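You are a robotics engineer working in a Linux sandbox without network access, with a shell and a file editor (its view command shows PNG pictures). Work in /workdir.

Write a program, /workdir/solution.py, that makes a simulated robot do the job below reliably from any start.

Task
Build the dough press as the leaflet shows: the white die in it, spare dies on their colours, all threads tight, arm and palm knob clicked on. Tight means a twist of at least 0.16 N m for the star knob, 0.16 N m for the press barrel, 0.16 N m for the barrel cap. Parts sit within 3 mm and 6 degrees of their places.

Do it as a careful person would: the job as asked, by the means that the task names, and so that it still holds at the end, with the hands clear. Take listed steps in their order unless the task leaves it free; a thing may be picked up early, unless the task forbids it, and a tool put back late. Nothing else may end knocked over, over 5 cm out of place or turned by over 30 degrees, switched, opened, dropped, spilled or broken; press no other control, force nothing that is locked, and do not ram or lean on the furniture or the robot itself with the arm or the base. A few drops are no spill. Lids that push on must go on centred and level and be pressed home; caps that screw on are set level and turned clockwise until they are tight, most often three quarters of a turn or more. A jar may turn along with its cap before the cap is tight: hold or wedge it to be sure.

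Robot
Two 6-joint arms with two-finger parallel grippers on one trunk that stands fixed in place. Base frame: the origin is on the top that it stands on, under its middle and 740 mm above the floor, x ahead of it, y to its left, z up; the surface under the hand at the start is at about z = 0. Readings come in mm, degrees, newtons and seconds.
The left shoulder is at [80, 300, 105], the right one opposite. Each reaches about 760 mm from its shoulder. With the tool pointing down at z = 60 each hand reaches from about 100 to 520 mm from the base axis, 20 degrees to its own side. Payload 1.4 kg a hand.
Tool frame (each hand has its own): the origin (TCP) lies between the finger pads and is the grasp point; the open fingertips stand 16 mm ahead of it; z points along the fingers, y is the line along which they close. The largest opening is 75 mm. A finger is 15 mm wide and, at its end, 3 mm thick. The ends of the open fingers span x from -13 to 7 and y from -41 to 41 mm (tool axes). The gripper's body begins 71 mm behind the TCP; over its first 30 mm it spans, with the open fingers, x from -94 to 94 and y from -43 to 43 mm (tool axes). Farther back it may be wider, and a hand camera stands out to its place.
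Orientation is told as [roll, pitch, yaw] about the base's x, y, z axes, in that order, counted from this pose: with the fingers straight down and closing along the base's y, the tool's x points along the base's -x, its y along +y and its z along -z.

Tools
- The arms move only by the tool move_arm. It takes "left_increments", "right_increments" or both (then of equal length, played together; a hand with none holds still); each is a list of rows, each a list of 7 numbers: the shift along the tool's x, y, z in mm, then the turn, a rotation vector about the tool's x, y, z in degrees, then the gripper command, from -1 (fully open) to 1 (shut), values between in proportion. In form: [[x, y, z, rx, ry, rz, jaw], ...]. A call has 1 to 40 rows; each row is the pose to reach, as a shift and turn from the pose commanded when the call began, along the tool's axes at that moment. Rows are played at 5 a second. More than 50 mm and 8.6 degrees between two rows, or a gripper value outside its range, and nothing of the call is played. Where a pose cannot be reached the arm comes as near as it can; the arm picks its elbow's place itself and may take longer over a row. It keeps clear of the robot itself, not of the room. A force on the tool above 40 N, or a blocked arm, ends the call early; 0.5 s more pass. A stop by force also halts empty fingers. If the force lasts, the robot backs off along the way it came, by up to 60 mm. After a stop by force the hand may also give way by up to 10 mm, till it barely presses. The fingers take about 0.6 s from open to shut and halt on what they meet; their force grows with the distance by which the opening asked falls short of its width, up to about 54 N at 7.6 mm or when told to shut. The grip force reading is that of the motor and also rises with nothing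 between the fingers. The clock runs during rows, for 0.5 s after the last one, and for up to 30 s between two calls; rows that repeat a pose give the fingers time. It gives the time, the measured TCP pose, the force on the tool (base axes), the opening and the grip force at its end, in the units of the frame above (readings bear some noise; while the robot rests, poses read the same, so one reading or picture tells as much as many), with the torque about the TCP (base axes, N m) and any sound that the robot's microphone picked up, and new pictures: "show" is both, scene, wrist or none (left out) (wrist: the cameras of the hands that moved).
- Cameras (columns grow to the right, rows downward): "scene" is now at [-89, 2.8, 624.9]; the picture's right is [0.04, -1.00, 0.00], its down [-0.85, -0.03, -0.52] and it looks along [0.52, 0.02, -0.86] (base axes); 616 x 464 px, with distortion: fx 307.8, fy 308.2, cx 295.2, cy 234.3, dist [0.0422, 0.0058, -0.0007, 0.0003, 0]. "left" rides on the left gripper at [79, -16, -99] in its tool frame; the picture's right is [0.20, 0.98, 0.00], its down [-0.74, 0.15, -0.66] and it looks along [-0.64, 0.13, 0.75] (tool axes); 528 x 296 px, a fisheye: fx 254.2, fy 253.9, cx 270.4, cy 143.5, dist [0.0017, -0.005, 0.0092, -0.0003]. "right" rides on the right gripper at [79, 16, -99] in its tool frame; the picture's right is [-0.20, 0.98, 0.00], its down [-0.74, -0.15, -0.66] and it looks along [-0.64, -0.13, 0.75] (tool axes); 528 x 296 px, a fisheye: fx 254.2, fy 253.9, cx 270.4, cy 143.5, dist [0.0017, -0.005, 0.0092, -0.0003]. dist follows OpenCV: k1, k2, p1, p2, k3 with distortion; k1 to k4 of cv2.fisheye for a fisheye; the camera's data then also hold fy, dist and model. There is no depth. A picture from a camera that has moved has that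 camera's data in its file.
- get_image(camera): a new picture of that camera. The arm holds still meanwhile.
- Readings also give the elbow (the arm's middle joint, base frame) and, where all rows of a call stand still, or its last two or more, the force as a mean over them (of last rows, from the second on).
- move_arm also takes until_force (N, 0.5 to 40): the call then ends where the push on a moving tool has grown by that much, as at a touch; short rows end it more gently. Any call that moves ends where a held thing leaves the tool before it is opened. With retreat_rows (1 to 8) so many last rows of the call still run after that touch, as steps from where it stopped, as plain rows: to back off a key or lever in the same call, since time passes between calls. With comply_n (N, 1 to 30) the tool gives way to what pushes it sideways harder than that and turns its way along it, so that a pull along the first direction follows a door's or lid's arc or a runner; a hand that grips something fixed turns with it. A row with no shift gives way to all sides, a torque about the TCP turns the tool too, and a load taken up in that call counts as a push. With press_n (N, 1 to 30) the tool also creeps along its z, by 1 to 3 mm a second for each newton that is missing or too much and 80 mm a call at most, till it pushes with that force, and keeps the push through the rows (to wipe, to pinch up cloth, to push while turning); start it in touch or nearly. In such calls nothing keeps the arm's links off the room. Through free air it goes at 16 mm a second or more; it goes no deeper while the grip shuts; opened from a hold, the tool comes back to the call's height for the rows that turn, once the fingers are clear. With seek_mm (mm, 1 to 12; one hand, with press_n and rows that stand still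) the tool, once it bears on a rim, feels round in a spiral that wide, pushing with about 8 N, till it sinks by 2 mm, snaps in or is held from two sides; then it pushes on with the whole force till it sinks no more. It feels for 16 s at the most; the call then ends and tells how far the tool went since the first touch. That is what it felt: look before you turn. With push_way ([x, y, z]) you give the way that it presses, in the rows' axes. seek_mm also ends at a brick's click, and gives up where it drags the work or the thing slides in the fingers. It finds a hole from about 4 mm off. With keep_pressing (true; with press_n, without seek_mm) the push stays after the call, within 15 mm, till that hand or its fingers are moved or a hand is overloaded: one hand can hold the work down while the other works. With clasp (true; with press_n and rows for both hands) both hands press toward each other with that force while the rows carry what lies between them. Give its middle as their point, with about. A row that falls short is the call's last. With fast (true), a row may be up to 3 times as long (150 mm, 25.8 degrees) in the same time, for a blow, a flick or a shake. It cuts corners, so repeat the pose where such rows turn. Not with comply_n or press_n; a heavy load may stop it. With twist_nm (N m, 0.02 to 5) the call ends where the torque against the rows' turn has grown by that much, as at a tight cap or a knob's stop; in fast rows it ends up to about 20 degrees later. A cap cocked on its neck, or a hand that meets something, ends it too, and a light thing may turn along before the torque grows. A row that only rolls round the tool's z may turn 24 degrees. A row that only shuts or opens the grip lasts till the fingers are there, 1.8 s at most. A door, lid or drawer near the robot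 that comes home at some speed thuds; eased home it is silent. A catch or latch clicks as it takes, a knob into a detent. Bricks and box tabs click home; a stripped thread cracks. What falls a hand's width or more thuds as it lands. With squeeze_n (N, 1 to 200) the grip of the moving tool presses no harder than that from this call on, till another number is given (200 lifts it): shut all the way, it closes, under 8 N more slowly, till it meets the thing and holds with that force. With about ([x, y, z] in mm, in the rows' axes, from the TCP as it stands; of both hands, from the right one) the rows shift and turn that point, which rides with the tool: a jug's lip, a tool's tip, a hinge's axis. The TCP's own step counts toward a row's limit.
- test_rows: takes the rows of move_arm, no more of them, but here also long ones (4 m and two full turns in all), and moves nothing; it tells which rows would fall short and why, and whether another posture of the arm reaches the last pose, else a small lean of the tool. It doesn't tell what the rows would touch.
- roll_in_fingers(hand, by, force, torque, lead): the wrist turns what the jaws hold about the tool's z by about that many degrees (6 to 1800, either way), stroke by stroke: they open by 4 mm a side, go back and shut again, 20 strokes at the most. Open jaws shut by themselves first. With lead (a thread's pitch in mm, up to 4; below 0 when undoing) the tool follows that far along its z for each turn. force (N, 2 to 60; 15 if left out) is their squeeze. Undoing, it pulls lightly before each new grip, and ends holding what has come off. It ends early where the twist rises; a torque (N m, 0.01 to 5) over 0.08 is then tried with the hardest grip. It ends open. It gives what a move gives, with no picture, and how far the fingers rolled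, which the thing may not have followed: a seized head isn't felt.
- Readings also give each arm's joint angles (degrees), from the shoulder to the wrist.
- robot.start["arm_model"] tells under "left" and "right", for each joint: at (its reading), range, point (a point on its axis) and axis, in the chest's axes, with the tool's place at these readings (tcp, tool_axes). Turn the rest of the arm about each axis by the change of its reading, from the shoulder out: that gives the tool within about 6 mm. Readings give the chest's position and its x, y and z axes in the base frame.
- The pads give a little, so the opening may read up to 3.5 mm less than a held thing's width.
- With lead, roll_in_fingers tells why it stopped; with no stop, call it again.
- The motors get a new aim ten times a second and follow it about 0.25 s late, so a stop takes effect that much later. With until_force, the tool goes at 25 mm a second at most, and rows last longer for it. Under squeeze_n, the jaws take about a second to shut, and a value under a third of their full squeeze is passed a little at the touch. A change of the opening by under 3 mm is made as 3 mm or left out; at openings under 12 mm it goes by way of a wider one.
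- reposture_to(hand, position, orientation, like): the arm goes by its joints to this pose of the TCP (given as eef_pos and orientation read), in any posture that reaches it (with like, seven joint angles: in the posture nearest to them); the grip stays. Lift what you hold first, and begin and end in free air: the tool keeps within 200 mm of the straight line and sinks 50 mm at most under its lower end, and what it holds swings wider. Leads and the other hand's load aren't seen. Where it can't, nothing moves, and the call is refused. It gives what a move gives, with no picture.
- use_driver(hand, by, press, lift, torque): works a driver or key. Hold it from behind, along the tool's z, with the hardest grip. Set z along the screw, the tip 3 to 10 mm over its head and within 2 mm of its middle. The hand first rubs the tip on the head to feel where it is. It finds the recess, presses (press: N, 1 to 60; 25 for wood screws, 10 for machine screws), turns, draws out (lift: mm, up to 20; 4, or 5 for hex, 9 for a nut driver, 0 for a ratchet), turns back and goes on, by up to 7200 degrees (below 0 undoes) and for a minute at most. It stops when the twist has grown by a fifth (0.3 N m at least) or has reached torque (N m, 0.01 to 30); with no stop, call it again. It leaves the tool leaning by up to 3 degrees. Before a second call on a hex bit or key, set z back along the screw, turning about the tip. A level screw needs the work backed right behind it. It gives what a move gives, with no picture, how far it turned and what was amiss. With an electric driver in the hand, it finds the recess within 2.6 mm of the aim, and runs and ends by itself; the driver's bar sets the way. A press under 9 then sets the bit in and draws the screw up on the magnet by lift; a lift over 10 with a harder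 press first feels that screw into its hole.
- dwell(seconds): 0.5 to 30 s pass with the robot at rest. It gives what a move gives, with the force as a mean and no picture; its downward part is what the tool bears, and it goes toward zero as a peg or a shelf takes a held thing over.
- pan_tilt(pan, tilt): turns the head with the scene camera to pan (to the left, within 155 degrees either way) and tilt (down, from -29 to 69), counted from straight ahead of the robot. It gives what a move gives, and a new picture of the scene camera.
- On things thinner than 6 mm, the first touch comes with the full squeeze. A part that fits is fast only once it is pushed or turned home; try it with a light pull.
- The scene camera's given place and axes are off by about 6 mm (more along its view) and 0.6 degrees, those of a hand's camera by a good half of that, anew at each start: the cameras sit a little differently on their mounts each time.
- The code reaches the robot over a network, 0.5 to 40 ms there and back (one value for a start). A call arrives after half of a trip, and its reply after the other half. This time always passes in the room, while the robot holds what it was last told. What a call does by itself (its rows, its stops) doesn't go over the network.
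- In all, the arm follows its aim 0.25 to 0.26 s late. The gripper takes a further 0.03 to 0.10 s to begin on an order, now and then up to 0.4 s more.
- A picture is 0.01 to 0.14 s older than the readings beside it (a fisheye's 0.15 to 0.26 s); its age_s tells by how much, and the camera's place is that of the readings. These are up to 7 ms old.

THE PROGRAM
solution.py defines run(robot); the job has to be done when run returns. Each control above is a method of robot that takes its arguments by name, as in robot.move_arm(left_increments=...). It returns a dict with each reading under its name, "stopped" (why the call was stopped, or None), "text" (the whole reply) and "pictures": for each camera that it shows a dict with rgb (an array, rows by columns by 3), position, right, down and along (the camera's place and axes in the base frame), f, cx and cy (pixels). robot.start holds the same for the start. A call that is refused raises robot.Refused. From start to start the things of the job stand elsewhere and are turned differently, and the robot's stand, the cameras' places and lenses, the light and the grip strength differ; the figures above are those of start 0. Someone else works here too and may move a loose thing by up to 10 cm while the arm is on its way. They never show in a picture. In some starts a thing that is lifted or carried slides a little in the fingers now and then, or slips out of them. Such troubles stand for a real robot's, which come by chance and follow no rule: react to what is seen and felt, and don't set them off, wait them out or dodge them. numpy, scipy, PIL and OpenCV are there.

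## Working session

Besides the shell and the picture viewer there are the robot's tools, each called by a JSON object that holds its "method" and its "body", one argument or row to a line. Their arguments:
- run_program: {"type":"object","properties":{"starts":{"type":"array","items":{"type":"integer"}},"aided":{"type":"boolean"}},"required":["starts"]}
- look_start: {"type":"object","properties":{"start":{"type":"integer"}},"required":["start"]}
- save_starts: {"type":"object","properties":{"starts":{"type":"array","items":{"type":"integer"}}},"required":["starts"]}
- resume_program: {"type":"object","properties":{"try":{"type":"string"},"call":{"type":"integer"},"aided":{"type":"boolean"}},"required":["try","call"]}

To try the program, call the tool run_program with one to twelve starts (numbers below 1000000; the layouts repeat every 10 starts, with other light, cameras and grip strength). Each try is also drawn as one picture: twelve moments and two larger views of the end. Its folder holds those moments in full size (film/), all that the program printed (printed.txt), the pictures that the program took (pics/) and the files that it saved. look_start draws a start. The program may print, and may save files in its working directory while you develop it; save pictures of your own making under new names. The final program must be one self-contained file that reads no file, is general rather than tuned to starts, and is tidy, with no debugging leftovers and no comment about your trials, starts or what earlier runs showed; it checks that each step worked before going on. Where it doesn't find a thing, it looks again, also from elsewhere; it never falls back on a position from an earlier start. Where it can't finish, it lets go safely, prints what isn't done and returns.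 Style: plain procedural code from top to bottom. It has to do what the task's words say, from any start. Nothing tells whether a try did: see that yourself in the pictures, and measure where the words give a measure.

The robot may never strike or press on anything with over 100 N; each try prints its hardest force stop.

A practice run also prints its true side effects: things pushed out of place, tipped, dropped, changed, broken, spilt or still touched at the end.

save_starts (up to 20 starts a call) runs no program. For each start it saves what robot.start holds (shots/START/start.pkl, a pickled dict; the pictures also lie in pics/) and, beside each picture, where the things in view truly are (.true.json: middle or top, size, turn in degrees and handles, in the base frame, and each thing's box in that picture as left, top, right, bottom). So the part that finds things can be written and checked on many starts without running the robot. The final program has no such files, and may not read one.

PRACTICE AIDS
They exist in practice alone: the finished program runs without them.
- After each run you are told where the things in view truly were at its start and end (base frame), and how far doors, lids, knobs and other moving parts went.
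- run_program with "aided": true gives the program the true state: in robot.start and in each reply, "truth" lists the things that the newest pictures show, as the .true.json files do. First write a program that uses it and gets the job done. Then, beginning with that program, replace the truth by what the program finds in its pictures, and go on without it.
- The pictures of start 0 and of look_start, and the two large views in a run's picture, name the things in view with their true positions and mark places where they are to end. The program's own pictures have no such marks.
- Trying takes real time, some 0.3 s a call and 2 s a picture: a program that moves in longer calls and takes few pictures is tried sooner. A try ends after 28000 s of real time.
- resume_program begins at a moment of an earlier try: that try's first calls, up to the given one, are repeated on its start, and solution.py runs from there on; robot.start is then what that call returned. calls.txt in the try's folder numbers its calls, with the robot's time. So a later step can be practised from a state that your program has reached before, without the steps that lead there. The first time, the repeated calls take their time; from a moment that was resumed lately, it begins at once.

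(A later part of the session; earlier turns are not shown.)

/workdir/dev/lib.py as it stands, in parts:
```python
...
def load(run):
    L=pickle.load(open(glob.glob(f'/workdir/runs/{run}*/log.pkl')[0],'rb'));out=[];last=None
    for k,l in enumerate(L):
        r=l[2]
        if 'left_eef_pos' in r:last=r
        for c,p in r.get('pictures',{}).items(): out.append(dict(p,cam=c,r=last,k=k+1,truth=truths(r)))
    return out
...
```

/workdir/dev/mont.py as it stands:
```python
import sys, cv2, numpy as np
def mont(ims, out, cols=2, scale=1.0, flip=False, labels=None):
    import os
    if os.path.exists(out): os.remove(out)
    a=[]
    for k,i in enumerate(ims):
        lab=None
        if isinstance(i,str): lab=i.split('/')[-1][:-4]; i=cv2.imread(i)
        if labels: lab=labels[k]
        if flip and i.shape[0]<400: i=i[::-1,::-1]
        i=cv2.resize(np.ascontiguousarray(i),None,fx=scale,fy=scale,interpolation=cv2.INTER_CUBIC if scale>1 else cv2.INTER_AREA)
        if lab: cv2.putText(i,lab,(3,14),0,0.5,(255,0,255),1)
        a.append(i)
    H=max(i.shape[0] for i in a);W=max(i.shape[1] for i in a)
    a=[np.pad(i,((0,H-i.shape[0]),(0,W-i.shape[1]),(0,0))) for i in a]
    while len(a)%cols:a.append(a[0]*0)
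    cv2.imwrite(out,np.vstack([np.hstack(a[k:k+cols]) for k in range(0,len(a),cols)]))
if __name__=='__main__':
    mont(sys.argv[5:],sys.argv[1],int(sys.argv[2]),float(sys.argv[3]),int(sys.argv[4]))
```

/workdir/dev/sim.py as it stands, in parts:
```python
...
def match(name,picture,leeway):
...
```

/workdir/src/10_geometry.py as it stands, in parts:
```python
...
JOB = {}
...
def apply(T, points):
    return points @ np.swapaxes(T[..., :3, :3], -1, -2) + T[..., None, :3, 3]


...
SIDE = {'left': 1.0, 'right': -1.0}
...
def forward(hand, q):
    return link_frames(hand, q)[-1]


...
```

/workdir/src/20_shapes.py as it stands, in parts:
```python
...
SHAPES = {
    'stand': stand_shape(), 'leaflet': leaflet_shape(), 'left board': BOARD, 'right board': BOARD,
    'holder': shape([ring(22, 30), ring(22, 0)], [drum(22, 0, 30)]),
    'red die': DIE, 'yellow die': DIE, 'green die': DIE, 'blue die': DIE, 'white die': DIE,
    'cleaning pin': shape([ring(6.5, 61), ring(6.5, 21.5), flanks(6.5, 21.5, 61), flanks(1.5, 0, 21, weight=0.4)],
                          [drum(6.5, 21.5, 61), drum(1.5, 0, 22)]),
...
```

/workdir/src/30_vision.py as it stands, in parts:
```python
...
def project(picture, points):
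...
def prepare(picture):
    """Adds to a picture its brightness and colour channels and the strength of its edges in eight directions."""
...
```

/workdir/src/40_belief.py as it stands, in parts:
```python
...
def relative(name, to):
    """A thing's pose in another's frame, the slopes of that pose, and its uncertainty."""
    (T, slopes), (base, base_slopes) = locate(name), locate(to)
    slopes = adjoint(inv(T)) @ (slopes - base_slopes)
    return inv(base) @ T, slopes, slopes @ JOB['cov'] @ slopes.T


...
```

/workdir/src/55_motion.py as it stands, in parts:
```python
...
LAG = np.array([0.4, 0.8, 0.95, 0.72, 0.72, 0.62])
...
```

```bash
cd /workdir/runs/019_start202; sed -n '/^\[407 /,/^\[440 /p' log.txt | grep -v "spot\|want\|swing" | cut -c1-200 | sed "s/'fast': False//; s/'squeeze_n'/sq/"; cd /workdir; python3 - <<'E'
import pickle,glob,numpy as np
np.set_printoptions(precision=2,suppress=True,linewidth=200)
for f in sorted(glob.glob('runs/019_start202/snap*.pkl')):
    J=pickle.load(open(f,'rb'));a=J['left'];sd=np.sqrt(np.diag(J['cov']))[a['rows']]
    print(f[-7:-4],a['bends'][:6],a['bends'][7:11],'sd',sd[:6],'sag',a['sag'])
E
```

```text
[407 672s]    move l 1 {} [319.5 295.8 125.1] e [   2.   -3.  107.   79.   78. -108.] F [-1.2, -0.6, -0.2] [0.04, 0.62, 0.02] op 34.2 
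[408 673s]    move l 1 {, sq: 200} [322.  294.8 125.8] e [   2.   -3.  107.   78.   78. -108.] F [-2.3, -0.8, -0.3] [0.0, -0.07, 0.0] op 56.2 
[409 676s]    move l 13 {'fast': True} [318.7 289.2 124.9] e [  0.   1. 102.  81. 102.  88.] F [-5.2, -0.9, -3.7] [-0.07, -0.07, -0.04] op 56.2 
[410 678s]    move l 1 {, sq: 22} [319.1 287.2 125.4] e [ -0.   1. 102.  81. 102.  90.] F [-3.8, -0.5, 1.7] [0.03, -0.06, -0.07] op 35.6 
[411 685s]    move l 30 {, 'twist_nm': 0.25} [315.1 291.9 125.8] e [  3.  -5. 108.  65.  89. -20.] F [0.6, 1.8, 0.5] [-0.38, 0.41, -0.16] op 35.3 stopped in row 19 (left hand): the torque
[412 686s]    repo l 0  [314.9 293.5 125.5] e [  3.  -5. 108.  65.  89. -19.] F [1.0, 0.0, -0.1] [-0.09, 0.04, 0.13] op 35.3 
[413 687s]    move l 1 {, sq: 200} [314.8 293.3 125.5] e [  3.  -5. 108.  65.  89. -19.] F [0.9, 1.0, 0.0] [-0.33, 0.24, 0.07] op 34.6 
[414 688s]    move l 3 {} [315.1 292.8 125.7] e [  4.  -5. 108.  65.  89. -21.] F [3.5, 2.3, 4.9] [-0.48, 0.09, 0.14] op 34.6 
[415 689s]    move l 3 {} [315.  294.1 125.6] e [  4.  -5. 108.  66.  89. -23.] F [3.9, 4.2, 5.9] [-0.79, 0.32, 0.13] op 34.6 
[416 690s]    move l 3 {} [315.1 294.1 125.6] e [  4.  -5. 108.  65.  89. -24.] F [6.8, 3.1, 5.8] [-0.82, 0.69, 0.16] op 34.6 
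[417 691s]    move l 3 {} [315.3 293.3 125.4] e [  4.  -5. 108.  66.  88. -26.] F [5.2, 4.0, 5.5] [-0.65, 0.43, 0.19] op 34.6 
[418 692s]    move l 3 {} [315.3 293.8 125.4] e [  4.  -5. 109.  66.  88. -27.] F [5.2, 5.7, 5.5] [-0.71, 0.58, 0.17] op 34.9 
[419 693s]    move l 1 {} [315.  294.2 125.3] e [  4.  -5. 108.  66.  88. -27.] F [0.7, 1.6, 2.1] [-0.57, 0.43, 0.04] op 34.9 
[420 694s]    move l 1 {, sq: 200} [316.4 294.  125.9] e [  4.  -5. 108.  65.  88. -27.] F [1.7, 1.4, -0.1] [0.03, 0.02, -0.07] op 55.8 
[421 697s]    move l 9 {'fast': True} [319.7 287.7 124.7] e [  0.   2. 102.  81. 102.  90.] F [-5.8, -0.7, -2.9] [-0.06, -0.05, -0.07] op 55.8 
[422 699s]    move l 1 {, sq: 22} [319.1 286.5 125. ] e [  0.   2. 102.  81. 102.  91.] F [-4.7, -0.9, 0.0] [0.03, -0.03, 0.0] op 35.3 
[423 701s]    move l 30 {, 'twist_nm': 0.25} [320.7 292.5 125. ] e [  1.   0. 103.  76. 104.  69.] F [-1.3, 2.2, 2.0] [-0.19, -0.22, -0.11] op 35.6 stopped in row 5 (left hand): the torqu
[424 702s]    repo l 0  [320.2 294.1 124.8] e [  1.   0. 103.  76. 104.  71.] F [0.1, -0.2, -0.3] [0.06, -0.12, 0.19] op 35.3 
[425 703s]    move l 1 {, sq: 200} [320.4 294.7 124.9] e [  1.   0. 103.  76. 104.  70.] F [0.6, -0.8, 0.7] [-0.08, -0.43, 0.15] op 34.6 
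[426 704s]    move l 3 {} [320.9 293.8 125.3] e [  1.   0. 103.  76. 104.  68.] F [-0.6, 1.9, -4.1] [-0.14, -0.63, 0.2] op 34.6 
[427 705s]    move l 3 {} [321.  294.9 125. ] e [  1.   0. 103.  76. 104.  67.] F [-1.1, 3.2, -3.8] [-0.26, -0.64, 0.16] op 34.2 
[428 706s]    move l 3 {} [320.6 295.  124.7] e [  1.   0. 103.  75. 104.  66.] F [4.1, 4.0, 2.1] [-0.22, -0.58, 0.32] op 34.2 
[429 707s]    move l 3 {} [321.3 295.2 125.1] e [  1.   0. 103.  75. 104.  65.] F [-0.6, 4.9, -4.3] [-0.22, -0.66, 0.31] op 34.2 
[430 708s]    move l 3 {} [322.  295.6 124.9] e [  1.   0. 104.  75. 104.  63.] F [1.2, 4.2, -5.7] [-0.26, -0.58, 0.34] op 34.2 
[431 709s]    move l 1 {} [323.1 296.7 124.4] e [  1.   0. 104.  74. 104.  64.] F [-0.6, 1.1, -0.5] [-0.17, -0.57, 0.07] op 34.2 
[432 710s]    move l 1 {, sq: 200} [322.8 296.4 125. ] e [  1.   0. 103.  74. 104.  64.] F [1.9, 0.2, 1.3] [0.05, 0.06, 0.03] op 56.2 
[433 712s]    move l 4 {'fast': True} [318.6 290.8 123.3] e [  0.   1. 103.  80. 103.  89.] F [-6.0, 0.0, -2.7] [0.01, -0.02, -0.05] op 56.2 
[434 714s]    move l 1 {, sq: 22} [320.2 289.3 124.2] e [  0.   1. 102.  81. 103.  91.] F [-3.5, -0.1, -0.1] [0.04, -0.03, -0.09] op 34.9 
[435 720s]    move l 30 {'fast': True, 'twist_nm': 0.25} [341.6 276.8 126. ] e [  5.  -4. 108.  60.  84. -31.] F [-0.1, 0.1, 0.1] [-0.05, -0.06, -0.05] op 0.0 stopped in row 19 (left hand): the held t
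[435 720s] TROUBLE ('star knob',) the left arm stopped: stopped in row 19 (left hand): the held thing left the tool; the commanded pose is now the measured one
[435 720s] >> withdraw left
[436 721s]    repo l 0  [341.7 277.5 125.7] e [  5.  -4. 108.  60.  84. -31.] F [0.4, 0.2, 0.0] [-0.01, 0.0, -0.02] op 0.0 
[437 722s]    move l 1 {} [341.8 277.4 125.2] e [  5.  -4. 109.  59.  84. -31.] F [-0.8, 0.2, -0.8] [-0.01, -0.03, 0.02] op 0.0 
[438 723s]    move l 1 {, sq: 200} [341.5 277.3 125.3] e [  5.  -4. 109.  59.  84. -31.] F [1.0, -0.1, 2.1] [-0.01, 0.05, -0.02] op 18.0 
[439 725s]    move l 8 {} [329.8 285.7 165. ] e [  3.  -6. 101.  69.  83. -32.] F [0.4, -1.7, -4.1] [0.03, -0.09, 0.09] op 18.0 
[439 725s] << withdraw left 
[439 725s] >> withdraw right
[439 725s] << withdraw right 
[439 725s] >> survey
[440 727s]    move l 9 {'fast': True} [337.8 302.3 520.4] e [ -1. -36.  94.  17.  89.  -1.] F [0.1, -2.2, -4.1] [0.09, 0.13, -0.03] op 18.0 
016 [ 0.06 -0.29  0.37 -0.7  -0.54  0.88] [0.81 0.94 3.66 4.03] sd [0.51 0.61 0.56 0.59 0.35 0.65] sag [ 0.02 -0.14 -0.48  0.27  0.26  0.04]
046 [-0.   -0.1   0.36 -1.09 -0.51  0.49] [1.14 0.97 4.41 4.11] sd [0.39 0.41 0.45 0.46 0.27 0.45] sag [ 0.08  0.25 -0.39 -0.02  0.03 -0.11]
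071 [-0.13 -0.22  0.29 -1.12 -0.51  0.46] [1.05 1.13 4.99 4.05] sd [0.34 0.36 0.4  0.42 0.21 0.36] sag [-0.08  0.07 -0.24 -0.14 -0.16 -0.38]
098 [ 0.17 -0.12  0.37 -1.14 -0.56  0.93] [0.99 1.07 4.89 4.28] sd [0.28 0.34 0.33 0.36 0.13 0.28] sag [ 0.01  0.14 -0.39  0.06 -0.06 -0.06]
125 [ 0.29 -0.16  0.44 -1.09 -0.57  0.95] [1.17 0.94 4.45 4.77] sd [0.25 0.32 0.31 0.34 0.12 0.25] sag [ 0.2  -0.04 -0.17 -0.02 -0.05  0.13]
160 [ 0.2  -0.12  0.48 -1.14 -0.58  0.95] [1.38 0.98 4.02 5.26] sd [0.3  0.34 0.34 0.39 0.23 0.34] sag [-0.08  0.19 -0.18 -0.14 -0.03 -0.17]
173 [ 0.26 -0.05  0.52 -1.16 -0.59  0.96] [1.4  0.98 3.99 5.24] sd [0.35 0.37 0.36 0.43 0.3  0.42] sag [-0.01 -0.03 -0.07 -0.29  0.05  0.01]
200 [ 0.14 -0.04  0.45 -1.27 -0.6   1.01] [1.39 0.98 3.98 5.37] sd [0.24 0.33 0.3  0.34 0.18 0.28] sag [-0.08  0.2  -0.17 -0.05  0.07  0.06]
234 [ 0.12 -0.09  0.33 -0.9  -0.68  0.91] [1.22 0.76 5.25 5.48] sd [0.21 0.33 0.29 0.3  0.16 0.25] sag [-0.03  0.02 -0.32  0.07  0.12  0.04]
260 [ 0.21 -0.07  0.4  -0.97 -0.62  1.04] [1.26 0.8  5.3  5.6 ] sd [0.19 0.32 0.28 0.29 0.15 0.24] sag [ 0.03  0.04 -0.34 -0.02 -0.07 -0.02]
295 [ 0.22 -0.08  0.39 -0.96 -0.6   1.06] [1.25 0.8  5.35 5.58] sd [0.27 0.35 0.32 0.35 0.25 0.34] sag [-0.05 -0.35 -0.07 -0.35  0.1  -0.09]
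330 [ 0.16 -0.16  0.33 -0.9  -0.69  0.92] [1.29 0.74 5.28 5.68] sd [0.21 0.31 0.3  0.26 0.15 0.26] sag [ 0.06 -0.22 -0.02 -0.14  0.1   0.13]
442 [ 0.29 -0.13  0.3  -0.88 -0.66  0.82] [1.35 0.66 5.31 6.07] sd [0.28 0.33 0.33 0.32 0.24 0.34] sag [ 0.11  0.05 -0.13 -0.19  0.07  0.19]
481 [ 0.22 -0.09  0.38 -0.83 -0.67  0.96] [1.35 0.73 5.15 6.02] sd [0.21 0.31 0.31 0.27 0.18 0.26] sag [ 0.22  0.04 -0.16 -0.14  0.04 -0.06]
514 [ 0.29 -0.06  0.32 -0.83 -0.56  0.97] [1.24 0.69 5.15 5.85] sd [0.19 0.28 0.3  0.25 0.13 0.23] sag [-0.    0.01 -0.13 -0.08 -0.08  0.07]
596 [ 0.39 -0.03  0.5  -1.05 -0.51  1.09] [1.11 0.62 3.54 5.65] sd [0.18 0.27 0.29 0.22 0.12 0.2 ] sag [-0.13  0.16 -0.07 -0.02  0.01 -0.04]
625 [ 0.37 -0.09  0.53 -1.06 -0.49  1.1 ] [1.14 0.68 3.67 5.88] sd [0.18 0.26 0.28 0.2  0.12 0.2 ] sag [-0.15  0.33 -0.11 -0.04 -0.01 -0.06]
724 [ 0.42 -0.27  0.63 -1.15 -0.48  1.06] [1.39 0.85 3.78 6.2 ] sd [0.16 0.25 0.28 0.19 0.11 0.19] sag [-0.02  0.17 -0.08  0.    0.07 -0.05]
```

```bash
cd /workdir/runs/019_start202; f(){ sed -n "/^\[$1 /,/^\[$2 /p" log.txt | grep "STUDY\|want\|TROU\|spot.*die\|let_go" | cut -c1-175 | sed 's/lead.*//'; }; f 22 38; echo; f 135 152
```

```text
[25 57s] spot red die left  True m 0.71 n 63 s 1.1 d [ 0.5 -0.8  1.1 -0.  -0.6 -0. ] err [ 1.2 -1.5 -0.3] tilt 1/3
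[26 57s] spot red die right True m 0.65 n 42 s 0.7 d [-0.1  0.2 -0.   0.4  0.3 -0. ] err [ 1.2 -1.8 -0.4] tilt 1/3
[26 57s]   == STUDY red die [-1.  -2.6 22.3] tilt [ 1.1 -0.9] sd [0.4, 0.4, 0.44] red die c=[238.0, 336.0, 41.0] yaw -167.0 tilt 3 (call 26)
[27 60s]       want [-0.  0.  7.] got [0.4 0.3 7.3] tilt [-0.2 -0.2] f 0 
[28 60s] spot red die left  True m 0.69 n 63 s 0.1 d [-0.  -0.   0.   0.  -0.2 -0. ] err [ 0.3 -2.1 -0.4] tilt 0/2
[29 60s] spot red die right True m 0.59 n 43 s 5.8 d [-0.   0.2 -1.4  0.3  0.3  0. ] err [ 0.4 -1.6 -1.8] tilt 0/2
[29 60s]   == STUDY red die [-0.   0.7  5.9] tilt [ 0.3 -0.3] sd [0.34, 0.34, 0.36] red die c=[242.0, 335.0, 26.0] yaw -167.0 tilt 2 (call 29)
[30 62s]       want [ 0.   0.  -0.5] got [ 0.1 -0.1  0.9] tilt [ 0.  -0.3] f [ 0.   0.  -0.3] 
[31 62s] spot red die left  True m 0.73 n 60 s 0.3 d [ 0.  -0.   0.2  0.  -0.1 -0. ] err [ 0.3 -1.1 -1.4] tilt 0/1
[32 62s] spot red die right True m 0.58 n 33 s 2.5 d [-0.   0.2 -0.8  0.2  0.1 -0. ] err [ 0.3 -0.8 -2.1] tilt 0/1
[32 62s]   == STUDY red die [ 0.3 -0.   0.5] tilt [ 0.3 -0.4] sd [0.32, 0.31, 0.34] red die c=[241.0, 334.0, 21.0] yaw -167.0 tilt 1 (call 32)
[33 64s]       want [-0.   0.  -1.5] got [ 0.9 -0.1  0.4] tilt [ 0.3 -0.3] f 0 
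[33 64s] >> let_go red die left stand .
[35 67s] << let_go red die left stand . 
[36 67s] spot red die left  True m 0.84 n 50 s 2.3 d [ 1.2 -1.4  0.2  1.8  1.8  0. ] err [ 0.4 -3.5  0.9] tilt 3/0
[37 67s] spot red die right True m 0.76 n 52 s 1.8 d [-0.3  0.3 -1.1 -0.1  1.1  0. ] err [ 0.4 -3.  -0.2] tilt 4/0
[37 67s]   == STUDY red die [ 2.2 -0.1 -0.5] tilt [3.5 0.8] sd [0.35, 0.35, 0.44] red die c=[241.0, 334.0, 18.0] yaw -167.0 tilt 0 (call 37)
[37 67s] TROUBLE ('red die',) the red die is not in its place

[137 223s] spot blue die left  True m 0.54 n 66 s 0.9 d [ 0.4 -0.4 -1.2  0.5 -0.1 -0.1] err [-5.5  0.6  1.8] tilt 1/8
[138 223s] spot blue die right True m 0.80 n 35 s 4.5 d [ 0.8  4.  -1.7 -8.4  3.7  0. ] err [-1.  -1.6  0.2] tilt 9/8
[138 223s]   == STUDY blue die [ 3.   1.8 18. ] tilt [4.4 7.2] sd [3.48, 0.64, 1.38] blue die c=[242.0, 133.0, 36.0] yaw -2.0 tilt 8 (call 138)
[139 227s]       want [ 0. -0.  7.] got [0.7 0.2 7.9] tilt [0.1 0.1] f 0 
[140 227s] spot blue die left  True m 0.60 n 57 s 1.4 d [ 0.9  0.3 -0.2  2.  -0.6 -0. ] err [-1.3 -1.9 -1. ] tilt 2/1
[141 227s] spot blue die right True m 0.79 n 39 s 0.1 d [-0.  -0.  -0.  -0.1 -0.1 -0. ] err [-1.2 -1.9 -1.1] tilt 2/1
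[141 227s]   == STUDY blue die [2.  0.5 7.7] tilt [-1.  -1.7] sd [0.39, 0.42, 0.33] blue die c=[240.0, 135.0, 27.0] yaw -2.0 tilt 1 (call 141)
[142 228s]       want [ 0. -0.  6.] got [ 0.3 -0.6  4.7] tilt [ 0.2 -0.3] f 0 
[143 229s]       want [ 0. -0.  6.] got [-0.2 -0.5  5.7] tilt [-0.2  0.2] f 0 
[144 232s]       want [ 0.  -0.  -0.5] got [-0.2 -1.   0.1] tilt [0.  0.4] f [ 0.   0.  -0.3] 
[145 232s] spot blue die left  True m 0.62 n 47 s 0.4 d [ 0.1 -0.  -0.   0.3  0.2 -0. ] err [-1.6 -1.8 -0.4] tilt 0/2
[146 232s] spot blue die right True m 0.74 n 31 s 0.1 d [-0.   0.   0.1 -0.1  0.   0. ] err [-1.5 -1.8 -0.4] tilt 0/2
[146 232s]   == STUDY blue die [-0.2 -1.   0.3] tilt [0.2 0.1] sd [0.34, 0.39, 0.31] blue die c=[239.0, 137.0, 19.0] yaw -2.0 tilt 2 (call 146)
[147 233s]       want [ 0.   0.  -1.5] got [-0.3 -0.5  0.4] tilt [0.2 0.1] f 0 
[147 233s] >> let_go blue die left stand .
[149 237s] << let_go blue die left stand . 
[150 237s] spot blue die left  True m 0.86 n 63 s 7.2 d [-1.4 -3.1  0.9  3.9 -2.3 -0. ] err [-5.   0.5  1.5] tilt 4/0
[151 237s] spot blue die right True m 0.53 n 51 s 10.6 d [ 0.9  2.8 -3.   1.2 -0.4  0. ] err [-2.6 -0.8 -1. ] tilt 5/0
[151 237s]   == STUDY blue die [-0.8 -0.6 -1.3] tilt [-3.3 -4.5] sd [0.35, 0.4, 0.38] blue die c=[240.0, 137.0, 18.0] yaw -2.0 tilt 0 (call 151)
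[151 237s] TROUBLE ('blue die',) the blue die is not in its place
```

```bash
cd /workdir; cat dev/crop.py dev/zoom.py dev/t16.py; cat > dev/zm.py <<'E'
"""zm.py out.png name file.pkl... : zoomed crops around a thing, raw above, with the believed edges below"""
import sys,pickle,glob,numpy as np,cv2
G={};exec(''.join(open(f).read() for f in sorted(glob.glob('/workdir/src/*.py'))),G);globals().update(G)
def load(f):
    J,R,p,t=pickle.load(open(f,'rb'));JOB.clear();JOB.update(J,reading=R);return prepare(p),t
def crop(p,name,fits=(),size=330,mm=None):
    T=relative(name,p['camera'])[0];form=SHAPES[name];m=apply(T,form['middle'][None]);c=project(p,m)[0];r=(mm or form['size']*1.5)/norm(m)*p['f'];k=size/(2*r)
    M=np.array([[k,0,size/2-k*c[0]],[0,k,size/2-k*c[1]]]);im=cv2.warpAffine(np.ascontiguousarray(p['rgb'][...,::-1]),M,(size,size),flags=cv2.INTER_CUBIC);ov=im.copy()
    for f,col in zip(fits,[(0,255,0),(255,0,255),(0,255,255)]):
        for u in f['pixels']: cv2.circle(ov,tuple(np.round(M@[*u,1]).astype(int)),1,col,-1)
    return np.vstack([a[::-1,::-1] if p['model']=='fisheye' else a for a in (im,ov)])
if __name__=='__main__':
    out=[]
    for f in sys.argv[3:]:
        p,t=load(f);n=sys.argv[2];s=match(n,p,0);out.append(crop(p,n,[s] if s else []))
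    cv2.imwrite(sys.argv[1],np.hstack(out))
E
export OMP_NUM_THREADS=1; R=runs/019_start202; python3 dev/zm.py /tmp/a.png 'red die' $R/v036.pkl $R/v037.pkl; python3 dev/zm.py /tmp/b.png 'blue die' $R/v150.pkl $R/v151.pkl; python3 -c "
import cv2,numpy as np
cv2.imwrite('/tmp/c.png',np.hstack([cv2.imread('/tmp/a.png'),cv2.imread('/tmp/b.png')]))"
```

```text
import cv2,sys,numpy as np
from mont import mont
def crop(f,x,y,w=100,h=100,g=1.3):
    i=cv2.imread(f)
    if i.shape[0]<400:i=i[::-1,::-1]
    return cv2.convertScaleAbs(i[max(y,0):y+h,max(x,0):x+w],alpha=g)
"""zoom.py out name size run:n ... : zoomed crops round a thing, raw and with the believed shape's fit"""
from lib import *
out,name,size=sys.argv[1],sys.argv[2].replace('_',' '),int(sys.argv[3]);ims=[];lab=[]
for a in sys.argv[4:]:
    r,n=a.split(':');J,R,p,T=pickle.load(open(glob.glob(f'/workdir/runs/{r}*/v{int(n):03d}.pkl')[0],'rb'));JOB.clear();JOB.update(J);JOB['reading']=R
    p.setdefault('arms',(np.zeros((0,3)),np.zeros(0)));p=prepare(p);f=match(name,p,spread(1,1))
    if f: ims+=[crop(p,dict(f,hits=f['hits'][:0],pixels=f['pixels']),size,6),crop(p,f,size,6)];lab+=[a,'%.2f'%f['match']]
mont(ims,out,1400//size//2*2,labels=lab)
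from lib import *
def over(f,k=3,box=None):
    J,R,P,T=pickle.load(open(f,'rb'));JOB.update(J);JOB['reading']=R
    im=cv2.resize(np.ascontiguousarray(P['rgb'][...,::-1]),None,fx=k,fy=k,interpolation=cv2.INTER_CUBIC);im=(255*(im/255.)**.55).astype(np.uint8);E=inv(where(P['camera']))
    for h,col in (('left',(0,255,0)),('right',(255,0,255))):
        if P['camera'].startswith(h): continue
        c,r=arm_shade(h,BULK);c=apply(E,c);u=project(P,c)
        for a,b,d in zip(u,r,c):
            if d[2]>50: cv2.circle(im,tuple(((a+.5)*k).astype(int).tolist()),int(k*b*P['f']/(norm(d) if P['model']=='fisheye' else d[2])),col,1)
    return im[::-1,::-1] if P['model']=='fisheye' else im
if __name__=='__main__': cv2.imwrite('../pics/o.png',np.vstack([over(f,2) for f in sys.argv[1:]]))
```

View /tmp/c.png

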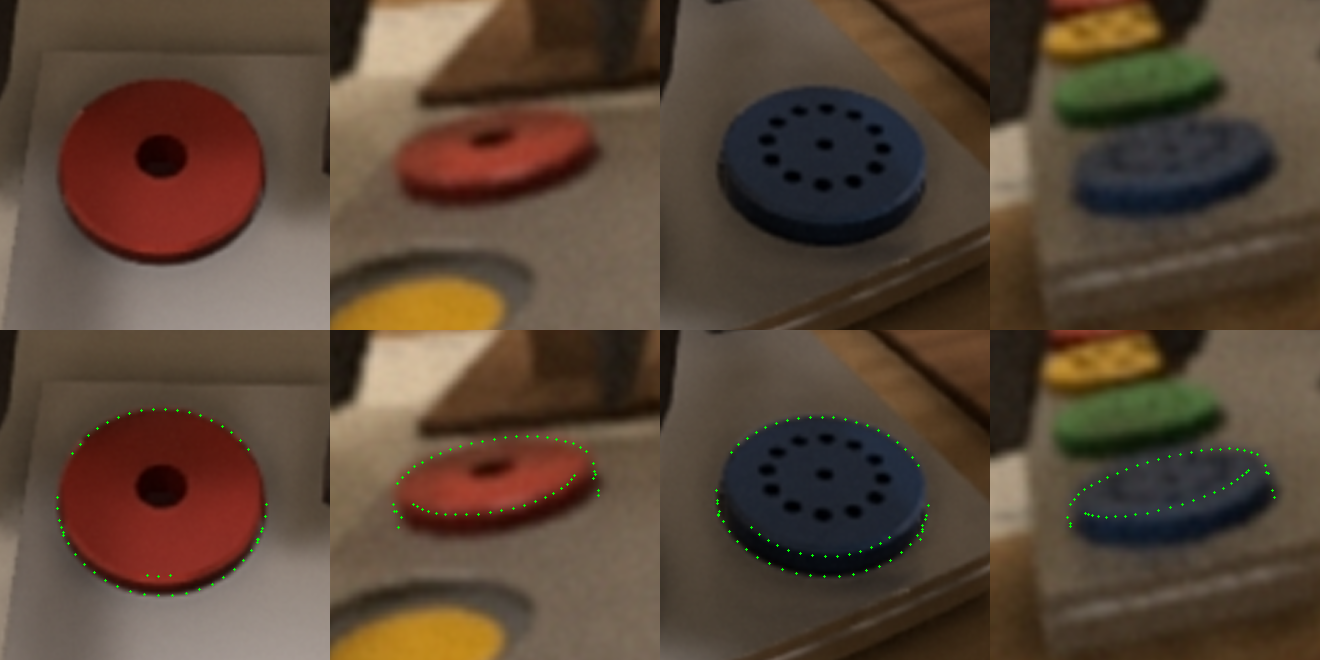

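```bash
cd /workdir/runs/019_start203; grep -n "fit_part\|TROUBLE" log.txt | cut -c1-110; f(){ sed -n "/^\[$1 /,/^\[$2 /p" log.txt | grep "STUDY\|want\|TROU\|spot\|let_go\|plan" | cut -c1-150 | sed 's/lead.*//'; }; f 16 40
```

```text
43:[16 39s] >> fit_part red die
199:[82 122s] TROUBLE ('red die',) the red die does not go in
217:[90 139s] >> fit_part red die
361:[148 210s] TROUBLE ('red die',) the red die does not go in
391:[162 238s] >> fit_part red die
547:[228 318s] TROUBLE ('red die',) the red die does not go in
577:[242 346s] >> fit_part red die
631:[264 375s] << fit_part red die 
633:[265 375s] >> fit_part yellow die
699:[293 418s] << fit_part yellow die 
702:[294 418s] >> fit_part green die
734:[312 465s] TROUBLE ('green die',) a pose is beyond the left arm
748:[317 477s] >> fit_part green die
794:[334 499s] << fit_part green die 
796:[335 499s] >> fit_part blue die
853:[360 542s] TROUBLE ('blue die',) the blue die is not in its place
871:[369 559s] >> fit_part blue die
939:[398 598s] TROUBLE ('blue die',) the blue die is not in its place
956:    going = persist(fit_part, to_do[0])
[16 39s] spot stand scene True m 0.76 n 535 s 0.5 d [-0.   0.1 -0.1 -0.   0.   0. ] err [-1.5  4.8  0.3] tilt 0/0
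[16 39s] >> plan red die
[16 39s] << plan red die ('left', 0, 46, None)
[18 46s] spot red die left  True m 0.71 n 71 s 0.9 d [ 1.8  1.6 -0.4  0.9  1.   0. ] err [-1.1  5.9 -0.4] tilt 1/0
[27 63s] spot stand left  True m 0.77 n 302 s 0.9 d [-0.3  1.2  0.2 -0.2 -0.2  0. ] err [-0.8  4.8  0.3] tilt 0/0
[27 63s] spot red die left  True m 0.66 n 59 s 0.2 d [-0.1  0.8  0.3  0.5  0.  -0. ] err [-1.3  4.1 -0.2] tilt 1/1
[28 63s] spot stand right True m 0.74 n 708 s 1.3 d [-0.2  0.4 -0.  -0.3 -0.  -0.2] err [-1.   4.7  0.3] tilt 0/0
[28 63s] spot red die right True m 0.79 n 49 s 0.5 d [ 0.1  0.3  0.1 -0.2 -0.3 -0. ] err [-1.3  4.1 -0.1] tilt 1/1
[28 63s]   == STUDY red die [-2.8 -3.2 19.5] tilt [ 0.3 -0.6] sd [0.41, 0.46, 0.4] red die c=[233.0, 192.0, 38.0] yaw -114.0 tilt 1 (call 28)
[29 66s]       want [ 0. -0.  7.] got [1.  1.9 5.7] tilt [ 0.1 -0.3] f 0 
[30 66s] spot stand left  True m 0.77 n 254 s 0.3 d [-0.2  0.3 -0.2  0.   0.   0.1] err [-1.   4.7  0.3] tilt 0/0
[30 66s] spot red die left  True m 0.71 n 59 s 0.1 d [ 0.1 -0.1 -0.1  0.1  0.1 -0. ] err [-2.   4.3 -0.9] tilt 0/1
[31 66s] spot stand right True m 0.73 n 645 s 0.6 d [-0.2  0.2 -0.1 -0.1  0.   0. ] err [-0.9  4.7  0.3] tilt 0/0
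[31 66s] spot red die right True m 0.74 n 49 s 0.1 d [ 0.1  0.   0.   0.   0.1 -0. ] err [-1.9  4.3 -0.9] tilt 0/1
[31 66s]   == STUDY red die [1.4 1.8 5.8] tilt [ 0.2 -0.3] sd [0.36, 0.39, 0.32] red die c=[239.0, 188.0, 25.0] yaw -114.0 tilt 1 (call 31)
[32 67s]       want [-0. -0.  6.] got [1.  0.8 5.8] tilt [-0.1  0. ] f 0 
[33 68s]       want [-0. -0.  6.] got [ 0.1 -0.1  6.5] tilt [-0.1  0.1] f 0 
[34 71s]       want [-0.  -0.  -0.5] got [ 0.3 -0.9  4.1] tilt [-0.1  0.1] f [ 0.   0.  -0.3] 
[35 71s] spot stand left  True m 0.78 n 248 s 2.0 d [ 0.5 -0.5  0.3  0.  -0.1 -0.1] err [-1.1  4.7  0.3] tilt 0/0
[35 71s] spot red die left  True m 0.68 n 57 s 0.1 d [ 0.1 -0.  -0.1  0.1 -0.   0. ] err [-1.6  3.6 -0.9] tilt 0/1
[36 71s] spot stand right True m 0.72 n 628 s 0.5 d [ 0.1  0.1 -0.2 -0.   0.  -0. ] err [-1.   4.8  0.3] tilt 0/0
[36 71s] spot red die right True m 0.65 n 49 s 0.8 d [ 0.2  0.  -0.1  0.   0.1 -0. ] err [-1.4  3.5 -1. ] tilt 0/1
[36 71s]   == STUDY red die [ 0.  -0.5  3.7] tilt [0.1 0.1] sd [0.33, 0.35, 0.3] red die c=[236.0, 190.0, 23.0] yaw -114.0 tilt 1 (call 36)
[37 73s]       want [ 0.  -0.   1.7] got [-0.5  0.8  3.3] tilt [ 0.1 -0.1] f [ 0.8  0.1 -1. ] 
[38 73s] spot stand right True m 0.73 n 629 s 0.1 d [-0.   0.1  0.  -0.  -0.   0. ] err [-1.   4.9  0.3] tilt 0/0
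[38 73s] spot red die right True m 0.75 n 49 s 0.2 d [-0.  -0.   0.1  0.1 -0.1  0. ] err [-1.2  4.2 -1.3] tilt 0/1
[38 73s]   == STUDY red die [-0.6  0.8  3.4] tilt [ 0.1 -0.3] sd [0.39, 0.44, 0.32] red die c=[237.0, 190.0, 23.0] yaw -114.0 tilt 1 (call 38)
[39 75s]       want [-1.2  0.8  1.4] got [-0.5  1.2  3.4] tilt [ 0.  -0.2] f [-0.   0.7 -1. ] 
[40 75s] spot stand right True m 0.72 n 630 s 0.2 d [-0.1  0.  -0.  -0.   0.   0. ] err [-1.   4.9  0.3] tilt 0/0
```

```bash
cd /workdir/runs/019_start203; grep "STUDY red" log.txt | awk '{print}' | sed 's/== STUDY red die//; s/sd.*c=/ c=/; s/yaw.*tilt/t/; s/(call.*//' | awk 'NR%2==0 || NR>60' | cut -c1-90 | head -60; sed -n '/^\[16 /,/^\[27 /p' log.txt | grep move | cut -c1-140; cd /workdir; R=runs/019_start203; OMP_NUM_THREADS=1 python3 dev/zm.py /tmp/c.png 'red die' $R/v035.pkl $R/v036.pkl $R/v080.pkl $R/v263.pkl
```

```text
[31 66s]    [1.4 1.8 5.8] tilt [ 0.2 -0.3]  c=[239.0, 188.0, 25.0] t 1 
[38 73s]    [-0.6  0.8  3.4] tilt [ 0.1 -0.3]  c=[237.0, 190.0, 23.0] t 1 
[42 77s]    [-0.9  0.7  3.3] tilt [-0.1 -0.2]  c=[237.0, 190.0, 23.0] t 2 
[47 82s]    [1.8 1.5 3.9] tilt [0.1 0. ]  c=[238.0, 188.0, 23.0] t 1 
[51 87s]    [-0.1  0.7  3.7] tilt [-0.1 -0.1]  c=[237.0, 189.0, 23.0] t 2 
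[56 92s]    [-1.2 -0.2  3.6] tilt [ 0.3 -0.6]  c=[236.0, 190.0, 23.0] t 1 
[60 96s]    [0.9 1.6 4. ] tilt [0.4 0.2]  c=[239.0, 189.0, 23.0] t 1 
[65 102s]    [-0.   1.6  3.9] tilt [0.  0.1]  c=[238.0, 189.0, 23.0] t 1 
[69 106s]    [0.2 1.8 3.8] tilt [ 0.6 -0.8]  c=[239.0, 189.0, 23.0] t 1 
[74 112s]    [ 2.2 -5.1  4.1] tilt [-0.3  1.2]  c=[232.0, 186.0, 23.0] t 2 
[78 117s]    [-1.  -0.7  3.8] tilt [ 0.4 -0.8]  c=[236.0, 190.0, 23.0] t 1 
[94 151s]    [ 2.9  4.1 18.2] tilt [-0.5 -0.4]  c=[241.0, 187.0, 37.0] t 1 
[102 159s]    [-0.2 -0.4  3.8] tilt [ 0.2 -0.2]  c=[236.0, 189.0, 23.0] t 1 
[106 163s]    [-0.4 -0.3  3.5] tilt [-0.1  0. ]  c=[236.0, 189.0, 23.0] t 1 
[111 168s]    [-0.2 -0.3  3.6] tilt [0.  0.1]  c=[237.0, 189.0, 23.0] t 1 
[115 172s]    [0.1 0.4 4.2] tilt [-0.8 -0.8]  c=[237.0, 190.0, 23.0] t 2 
[120 177s]    [-1.1 -0.2  3.6] tilt [ 0.1 -0.2]  c=[236.0, 191.0, 23.0] t 1 
[124 182s]    [-1.1 -0.3  3.4] tilt [0.1 0. ]  c=[237.0, 191.0, 23.0] t 1 
[129 187s]    [1.2 2.1 3.7] tilt [-0.3 -0.7]  c=[239.0, 189.0, 23.0] t 1 
[133 192s]    [1.1 1.8 3.7] tilt [-0.2  0.3]  c=[239.0, 189.0, 23.0] t 2 
[138 197s]    [-1.2  1.1  3.9] tilt [-0.6 -0.9]  c=[238.0, 191.0, 23.0] t 1 
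[142 202s]    [-1.3  0.1  3.6] tilt [-0.7 -0.2]  c=[237.0, 191.0, 23.0] t 2 
[147 207s]    [-0.8  0.9  3.6] tilt [-0.1 -0. ]  c=[238.0, 190.0, 23.0] t 1 
[177 262s]    [1.  1.9 6.6] tilt [ 0.6 -0.1]  c=[239.0, 188.0, 26.0] t 1 
[184 269s]    [-1.5 -0.3  3.3] tilt [0.8 0. ]  c=[237.0, 191.0, 23.0] t 1 
[188 274s]    [-1.3  1.6  3.9] tilt [ 0.5 -0.6]  c=[238.0, 191.0, 23.0] t 2 
[193 278s]    [1.3 1.9 4.5] tilt [ 0.7 -0.4]  c=[239.0, 189.0, 23.0] t 1 
[197 283s]    [ 0.7 -0.5  4.4] tilt [ 0.7 -0.5]  c=[237.0, 189.0, 23.0] t 2 
[202 288s]    [-1.6 -1.5  3.4] tilt [ 0.9 -0.1]  c=[236.0, 191.0, 23.0] t 2 
[206 293s]    [4.8 0.7 3.6] tilt [-0.5  0.1]  c=[238.0, 185.0, 23.0] t 4 
[209 295s]    [1.7 1.7 3.7] tilt [-0.9  0.1]  c=[239.0, 188.0, 23.0] t 3 
[211 298s]    [1.3 1.1 3.7] tilt [-0.   0.2]  c=[238.0, 188.0, 22.0] t 2 
[213 300s]    [1.3 1.6 3.8] tilt [-0.4  0.2]  c=[239.0, 188.0, 23.0] t 3 
[215 303s]    [0.7 1.2 3.7] tilt [ 0.1 -0.6]  c=[239.0, 188.0, 22.0] t 2 
[218 305s]    [1.5 1.5 3.5] tilt [-1.  -0.3]  c=[239.0, 188.0, 22.0] t 3 
[220 308s]    [0.  1.  3.2] tilt [ 0.1 -1. ]  c=[238.0, 188.0, 22.0] t 2 
[222 310s]    [0.4 1.1 3.4] tilt [-1.  -0.5]  c=[238.0, 188.0, 22.0] t 3 
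[224 313s]    [0.5 0.5 3.7] tilt [ 0.1 -0.7]  c=[238.0, 188.0, 23.0] t 1 
[227 315s]    [1.6 1.3 3. ] tilt [-0.4 -0.5]  c=[238.0, 188.0, 22.0] t 1 
[252 364s]    [-0.3  0.6 15.7] tilt [ 0.2 -0.6]  c=[237.0, 189.0, 34.0] t 1 
[255 366s]    [ 1.7 -0.   8.2] tilt [-0.3 -0.1]  c=[237.0, 187.0, 27.0] t 2 
[259 370s]    [0.3 0.3 0.5] tilt [0. 0.]  c=[237.0, 189.0, 19.0] t 2 
[264 375s]    [ 0.3  0.3 -1.2] tilt [ 1.  -0.5]  c=[238.0, 189.0, 18.0] t 0 
[17 46s]    move l 14 {'fast': True} [409.6 145.5  41.7] e [ 29.  33.  81.  66.  88. -43.] F [-0.1, -1.4, 3.0] [0.05, -0.06, 0.08] op 74.9 
[19 47s]    move l 3 {'fast': False} [408.1 145.7  29.9] e [ 29.  35.  81.  66.  88. -43.] F [-9.3, 3.9, -0.9] [-0.05, 0.0, 0.05] op 66.1 
[20 49s]    move l 4 {'fast': False} [412.5 145.8  16.6] e [ 28.  36.  82.  63.  88. -43.] F [-0.1, -1.3, 2.2] [-0.04, 0.09, 0.06] op 66.1 
[21 50s]    move l 2 {'fast': False} [411.6 143.5  17.6] e [ 28.  36.  82.  63.  88. -43.] F [7.1, -4.0, 2.5] [-0.04, -0.02, -0.09] op 65.7 
[22 51s]    move l 2 {'fast': False} [410.6 145.2  16.9] e [ 29.  36.  83.  63.  89. -43.] F [7.0, -2.3, 0.4] [-0.07, 0.01, -0.07] op 66.1 
[23 52s]    move l 1 {'fast': False, 'squeeze_n': 200} [408.4 147.2  17.1] e [ 29.  36.  83.  63.  89. -43.] F [4.8, -2.7, 1.1] [-0.1, -0.01
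[24 54s]    move l 5 {'fast': False} [407.9 147.6  42.6] e [ 29.  35.  78.  69.  89. -43.] F [1.0, -0.5, -4.2] [-0.07, -0.05, -0.01] op 44.1
[25 58s]    move l 15 {'fast': True} [233.6 197.9  48.9] e [ 43. -12. 133.  59.  89. -75.] F [-1.2, -2.3, 2.2] [-0.01, 0.07, -0.03] op 44.1 
[26 63s]    move r 17 {'fast': True} [152.2  53.6  93.3] e [ 76.  -6. 124.  20.  95.  10.] F [1.0, 0.5, 2.3] [0.06, 0.02, 0.07] op 74.9 
```

View /tmp/c.png

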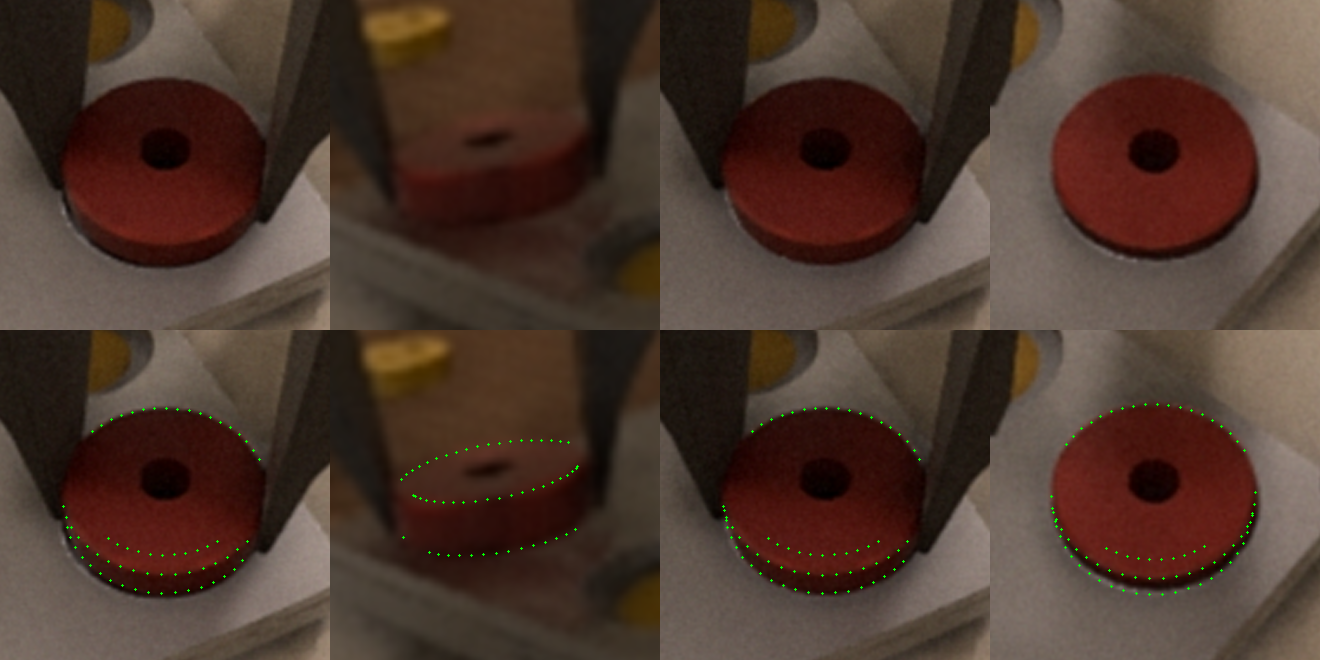

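```bash
cd /workdir; cat > /tmp/s1.py <<'E'
import pickle,glob,numpy as np
G={};exec(''.join(open(f).read() for f in sorted(glob.glob('/workdir/src/*.py'))),G);globals().update(G)
np.set_printoptions(precision=2,suppress=True,linewidth=200)
import matplotlib;matplotlib.use('Agg');import matplotlib.pyplot as P
fig,ax=P.subplots(4,6,figsize=(18,11))
for r,run in enumerate((200,201,202,203)):
    S=pickle.load(open(f'runs/019_start{run}/steers.pkl','rb'))
    for hand in ('left',):
      X=[]
      for s in S:
        if s['hand']!=hand or s['rest']<1 or s['force'].any(): continue
        q=s['q'];bend=q-s['m'];way=np.vstack([s['m0']+bend,s['way']])
        d=s['m']-s['m0'];X.append(np.r_[s['c']-s['m']-s['push'],d,way[-1]-way[max(0,len(way)-4)],s['m'],s['load'] is not None])
      X=np.array(X)
      for j in range(6):
        mv=(abs(X[:,6+j])>.15)&(X[:,6+j]*X[:,12+j]>0)
        ax[r,j].scatter(np.sign(X[mv,6+j])*np.log1p(abs(X[mv,6+j])*3),X[mv,j],c=X[mv,24],s=10,cmap='bwr');ax[r,j].scatter(X[~mv,6+j]*0,X[~mv,j],c='k',s=3);ax[r,j].grid();ax[r,j].set_ylim(-2,2)
        ax[r,j].axhline(LAG[j],c='g');ax[r,j].axhline(-LAG[j],c='g')
P.tight_layout();P.savefig('/tmp/c.png',dpi=75)
E
OMP_NUM_THREADS=1 python3 /tmp/s1.py
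```

```text
Traceback (most recent call last):
  File "/tmp/s1.py", line 4, in <module>
    import matplotlib;matplotlib.use('Agg');import matplotlib.pyplot as P
    ^^^^^^^^^^^^^^^^^
ModuleNotFoundError: No module named 'matplotlib'
```

View /tmp/c.png

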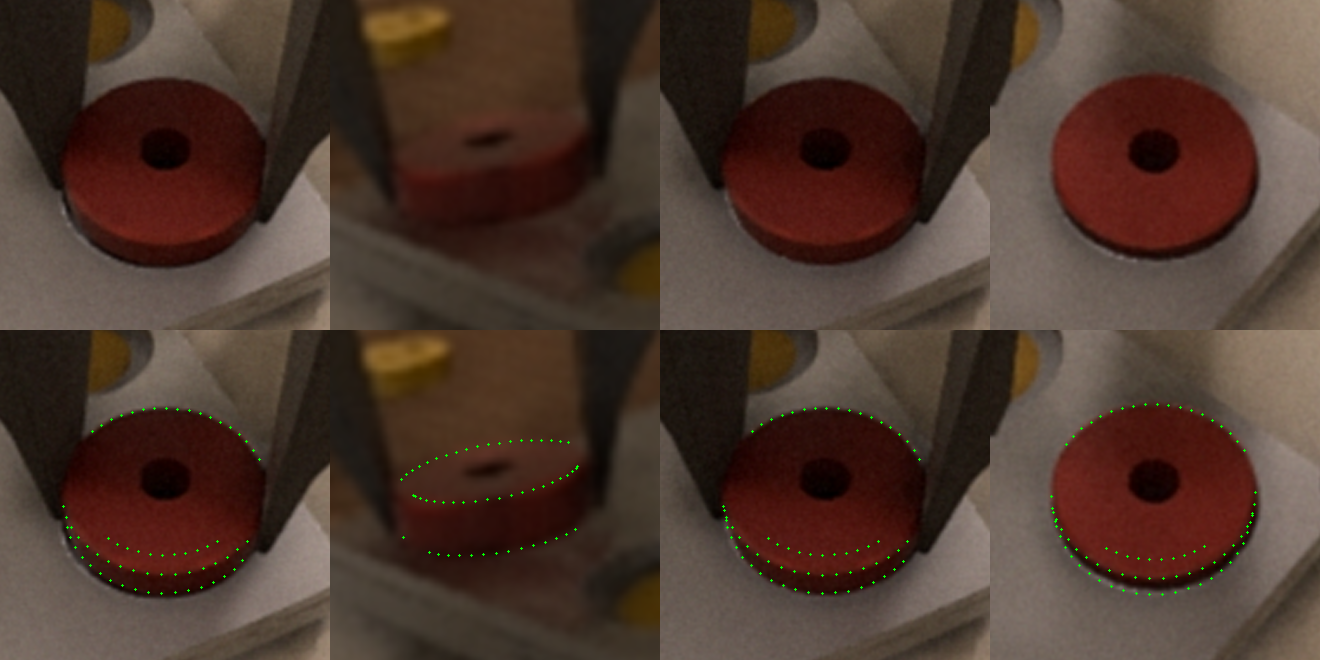

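```bash
cd /workdir; cat > dev/s1.py <<'E'
import pickle,glob,numpy as np,sys
G={};exec(''.join(open(f).read() for f in sorted(glob.glob('/workdir/src/*.py'))),G);globals().update(G)
np.set_printoptions(precision=2,suppress=True,linewidth=200)
for run in sys.argv[1:]:
    S=pickle.load(open(f'{run}/steers.pkl','rb'))
    for hand in SIDE:
      X=[]
      for s in S:
        if s['hand']!=hand or s['rest']<1 or s['force'].any(): continue
        q=s['q'];bend=q-s['m'];way=np.vstack([s['m0']+bend,s['way']])
        d=s['m']-s['m0'];X.append(np.r_[s['c']-s['m']-s['push'],d,way[-1]-way[max(0,len(way)-4)],q-way[-1],(forward(hand,q)-forward(hand,way[-1]))[:3,3],norm((forward(hand,way[0])-forward(hand,way[-1]))[:3,3]),s['rest']])
      X=np.array(X)
      if len(X)<30: continue
      print(run[-3:],hand,len(X))
      for lo,hi in ((.1,.6),(.6,3),(3,400)):
        o=[]
        for j in range(6):
          r=[X[(sg*X[:,6+j]>lo)&(sg*X[:,6+j]<hi)&(sg*X[:,12+j]>0),j] for sg in (1,-1)]
          o.append(' '.join('%5.2f~%.2f'%(np.median(a),1.5*np.median(abs(a-np.median(a)))) if len(a)>2 else '     -    ' for a in r))
        print('  ',lo,' | '.join(o))
      for lo,hi in ((0,5),(5,40),(40,999)):
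        m=(X[:,27]>lo)&(X[:,27]<hi)
        if m.sum()>2: print('   move',lo,m.sum(),'mean',X[m,24:27].mean(0),'rms',X[m,24:27].std(0),'joint rms',X[m,18:24].std(0))
E
OMP_NUM_THREADS=1 python3 dev/s1.py runs/019_start20*
```

```text
202 left 167
   0.1  0.25~0.20 -0.31~0.19 |  1.13~0.31 -0.99~0.38 |  0.76~0.29 -1.05~0.19 |  0.72~0.27 -0.72~0.45 |  0.75~0.19 -0.74~0.19 |  0.58~0.17 -0.58~0.11
   0.6  0.37~0.17 -0.45~0.29 |  0.80~0.23 -0.75~0.25 |  0.79~0.33 -1.10~0.20 |  0.53~0.25 -0.63~0.43 |  0.67~0.11 -0.67~0.16 |  0.59~0.11 -0.40~0.17
   3  0.40~0.12 -0.36~0.10 |  0.91~0.51 -0.63~0.23 |  0.81~0.32 -1.17~0.31 |  0.61~0.27 -0.71~0.36 |  0.89~0.16 -0.78~0.09 |  0.55~0.19 -0.55~0.15
   move 0 64 mean [-0.05 -0.27  0.23] rms [0.86 0.82 1.47] joint rms [0.16 0.25 0.27 0.35 0.27 0.19]
   move 5 53 mean [ 0.12  0.01 -0.14] rms [1.15 1.33 1.96] joint rms [0.2  0.31 0.43 0.43 0.29 0.29]
   move 40 50 mean [-0.17  0.13  0.58] rms [1.86 2.07 2.66] joint rms [0.28 0.43 0.47 0.52 0.48 0.27]
203 left 81
   0.1  0.22~0.13 -0.37~0.17 |  1.54~0.23 -0.81~0.31 |  0.78~0.30 -1.45~0.18 |  0.77~0.24 -0.77~0.28 |  0.66~0.16 -0.62~0.22 |  0.48~0.18 -0.72~0.10
   0.6  0.53~0.03 -0.41~0.10 |  0.95~0.32 -1.05~0.53 |  0.75~0.28 -1.05~0.20 |  1.03~0.05 -0.71~0.33 |  0.62~0.22 -0.62~0.16 |  0.69~0.66 -0.72~0.14
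   3  0.06~0.38 -0.23~0.55 |  1.06~0.35 -1.53~0.07 |  0.48~0.36 -1.05~0.22 |  0.65~0.16 -0.58~0.40 |  0.74~0.01 -0.65~0.11 |  0.78~0.19 -0.73~0.12
   move 0 30 mean [ 0.01  0.09 -0.61] rms [0.83 0.99 1.86] joint rms [0.16 0.34 0.35 0.36 0.2  0.21]
   move 5 32 mean [ 0.12  0.28 -0.98] rms [1.57 1.04 2.37] joint rms [0.22 0.52 0.47 0.44 0.26 0.22]
   move 40 19 mean [-0.05 -0.76  0.49] rms [3.36 2.61 2.15] joint rms [0.47 0.41 0.43 0.66 0.38 0.47]
```

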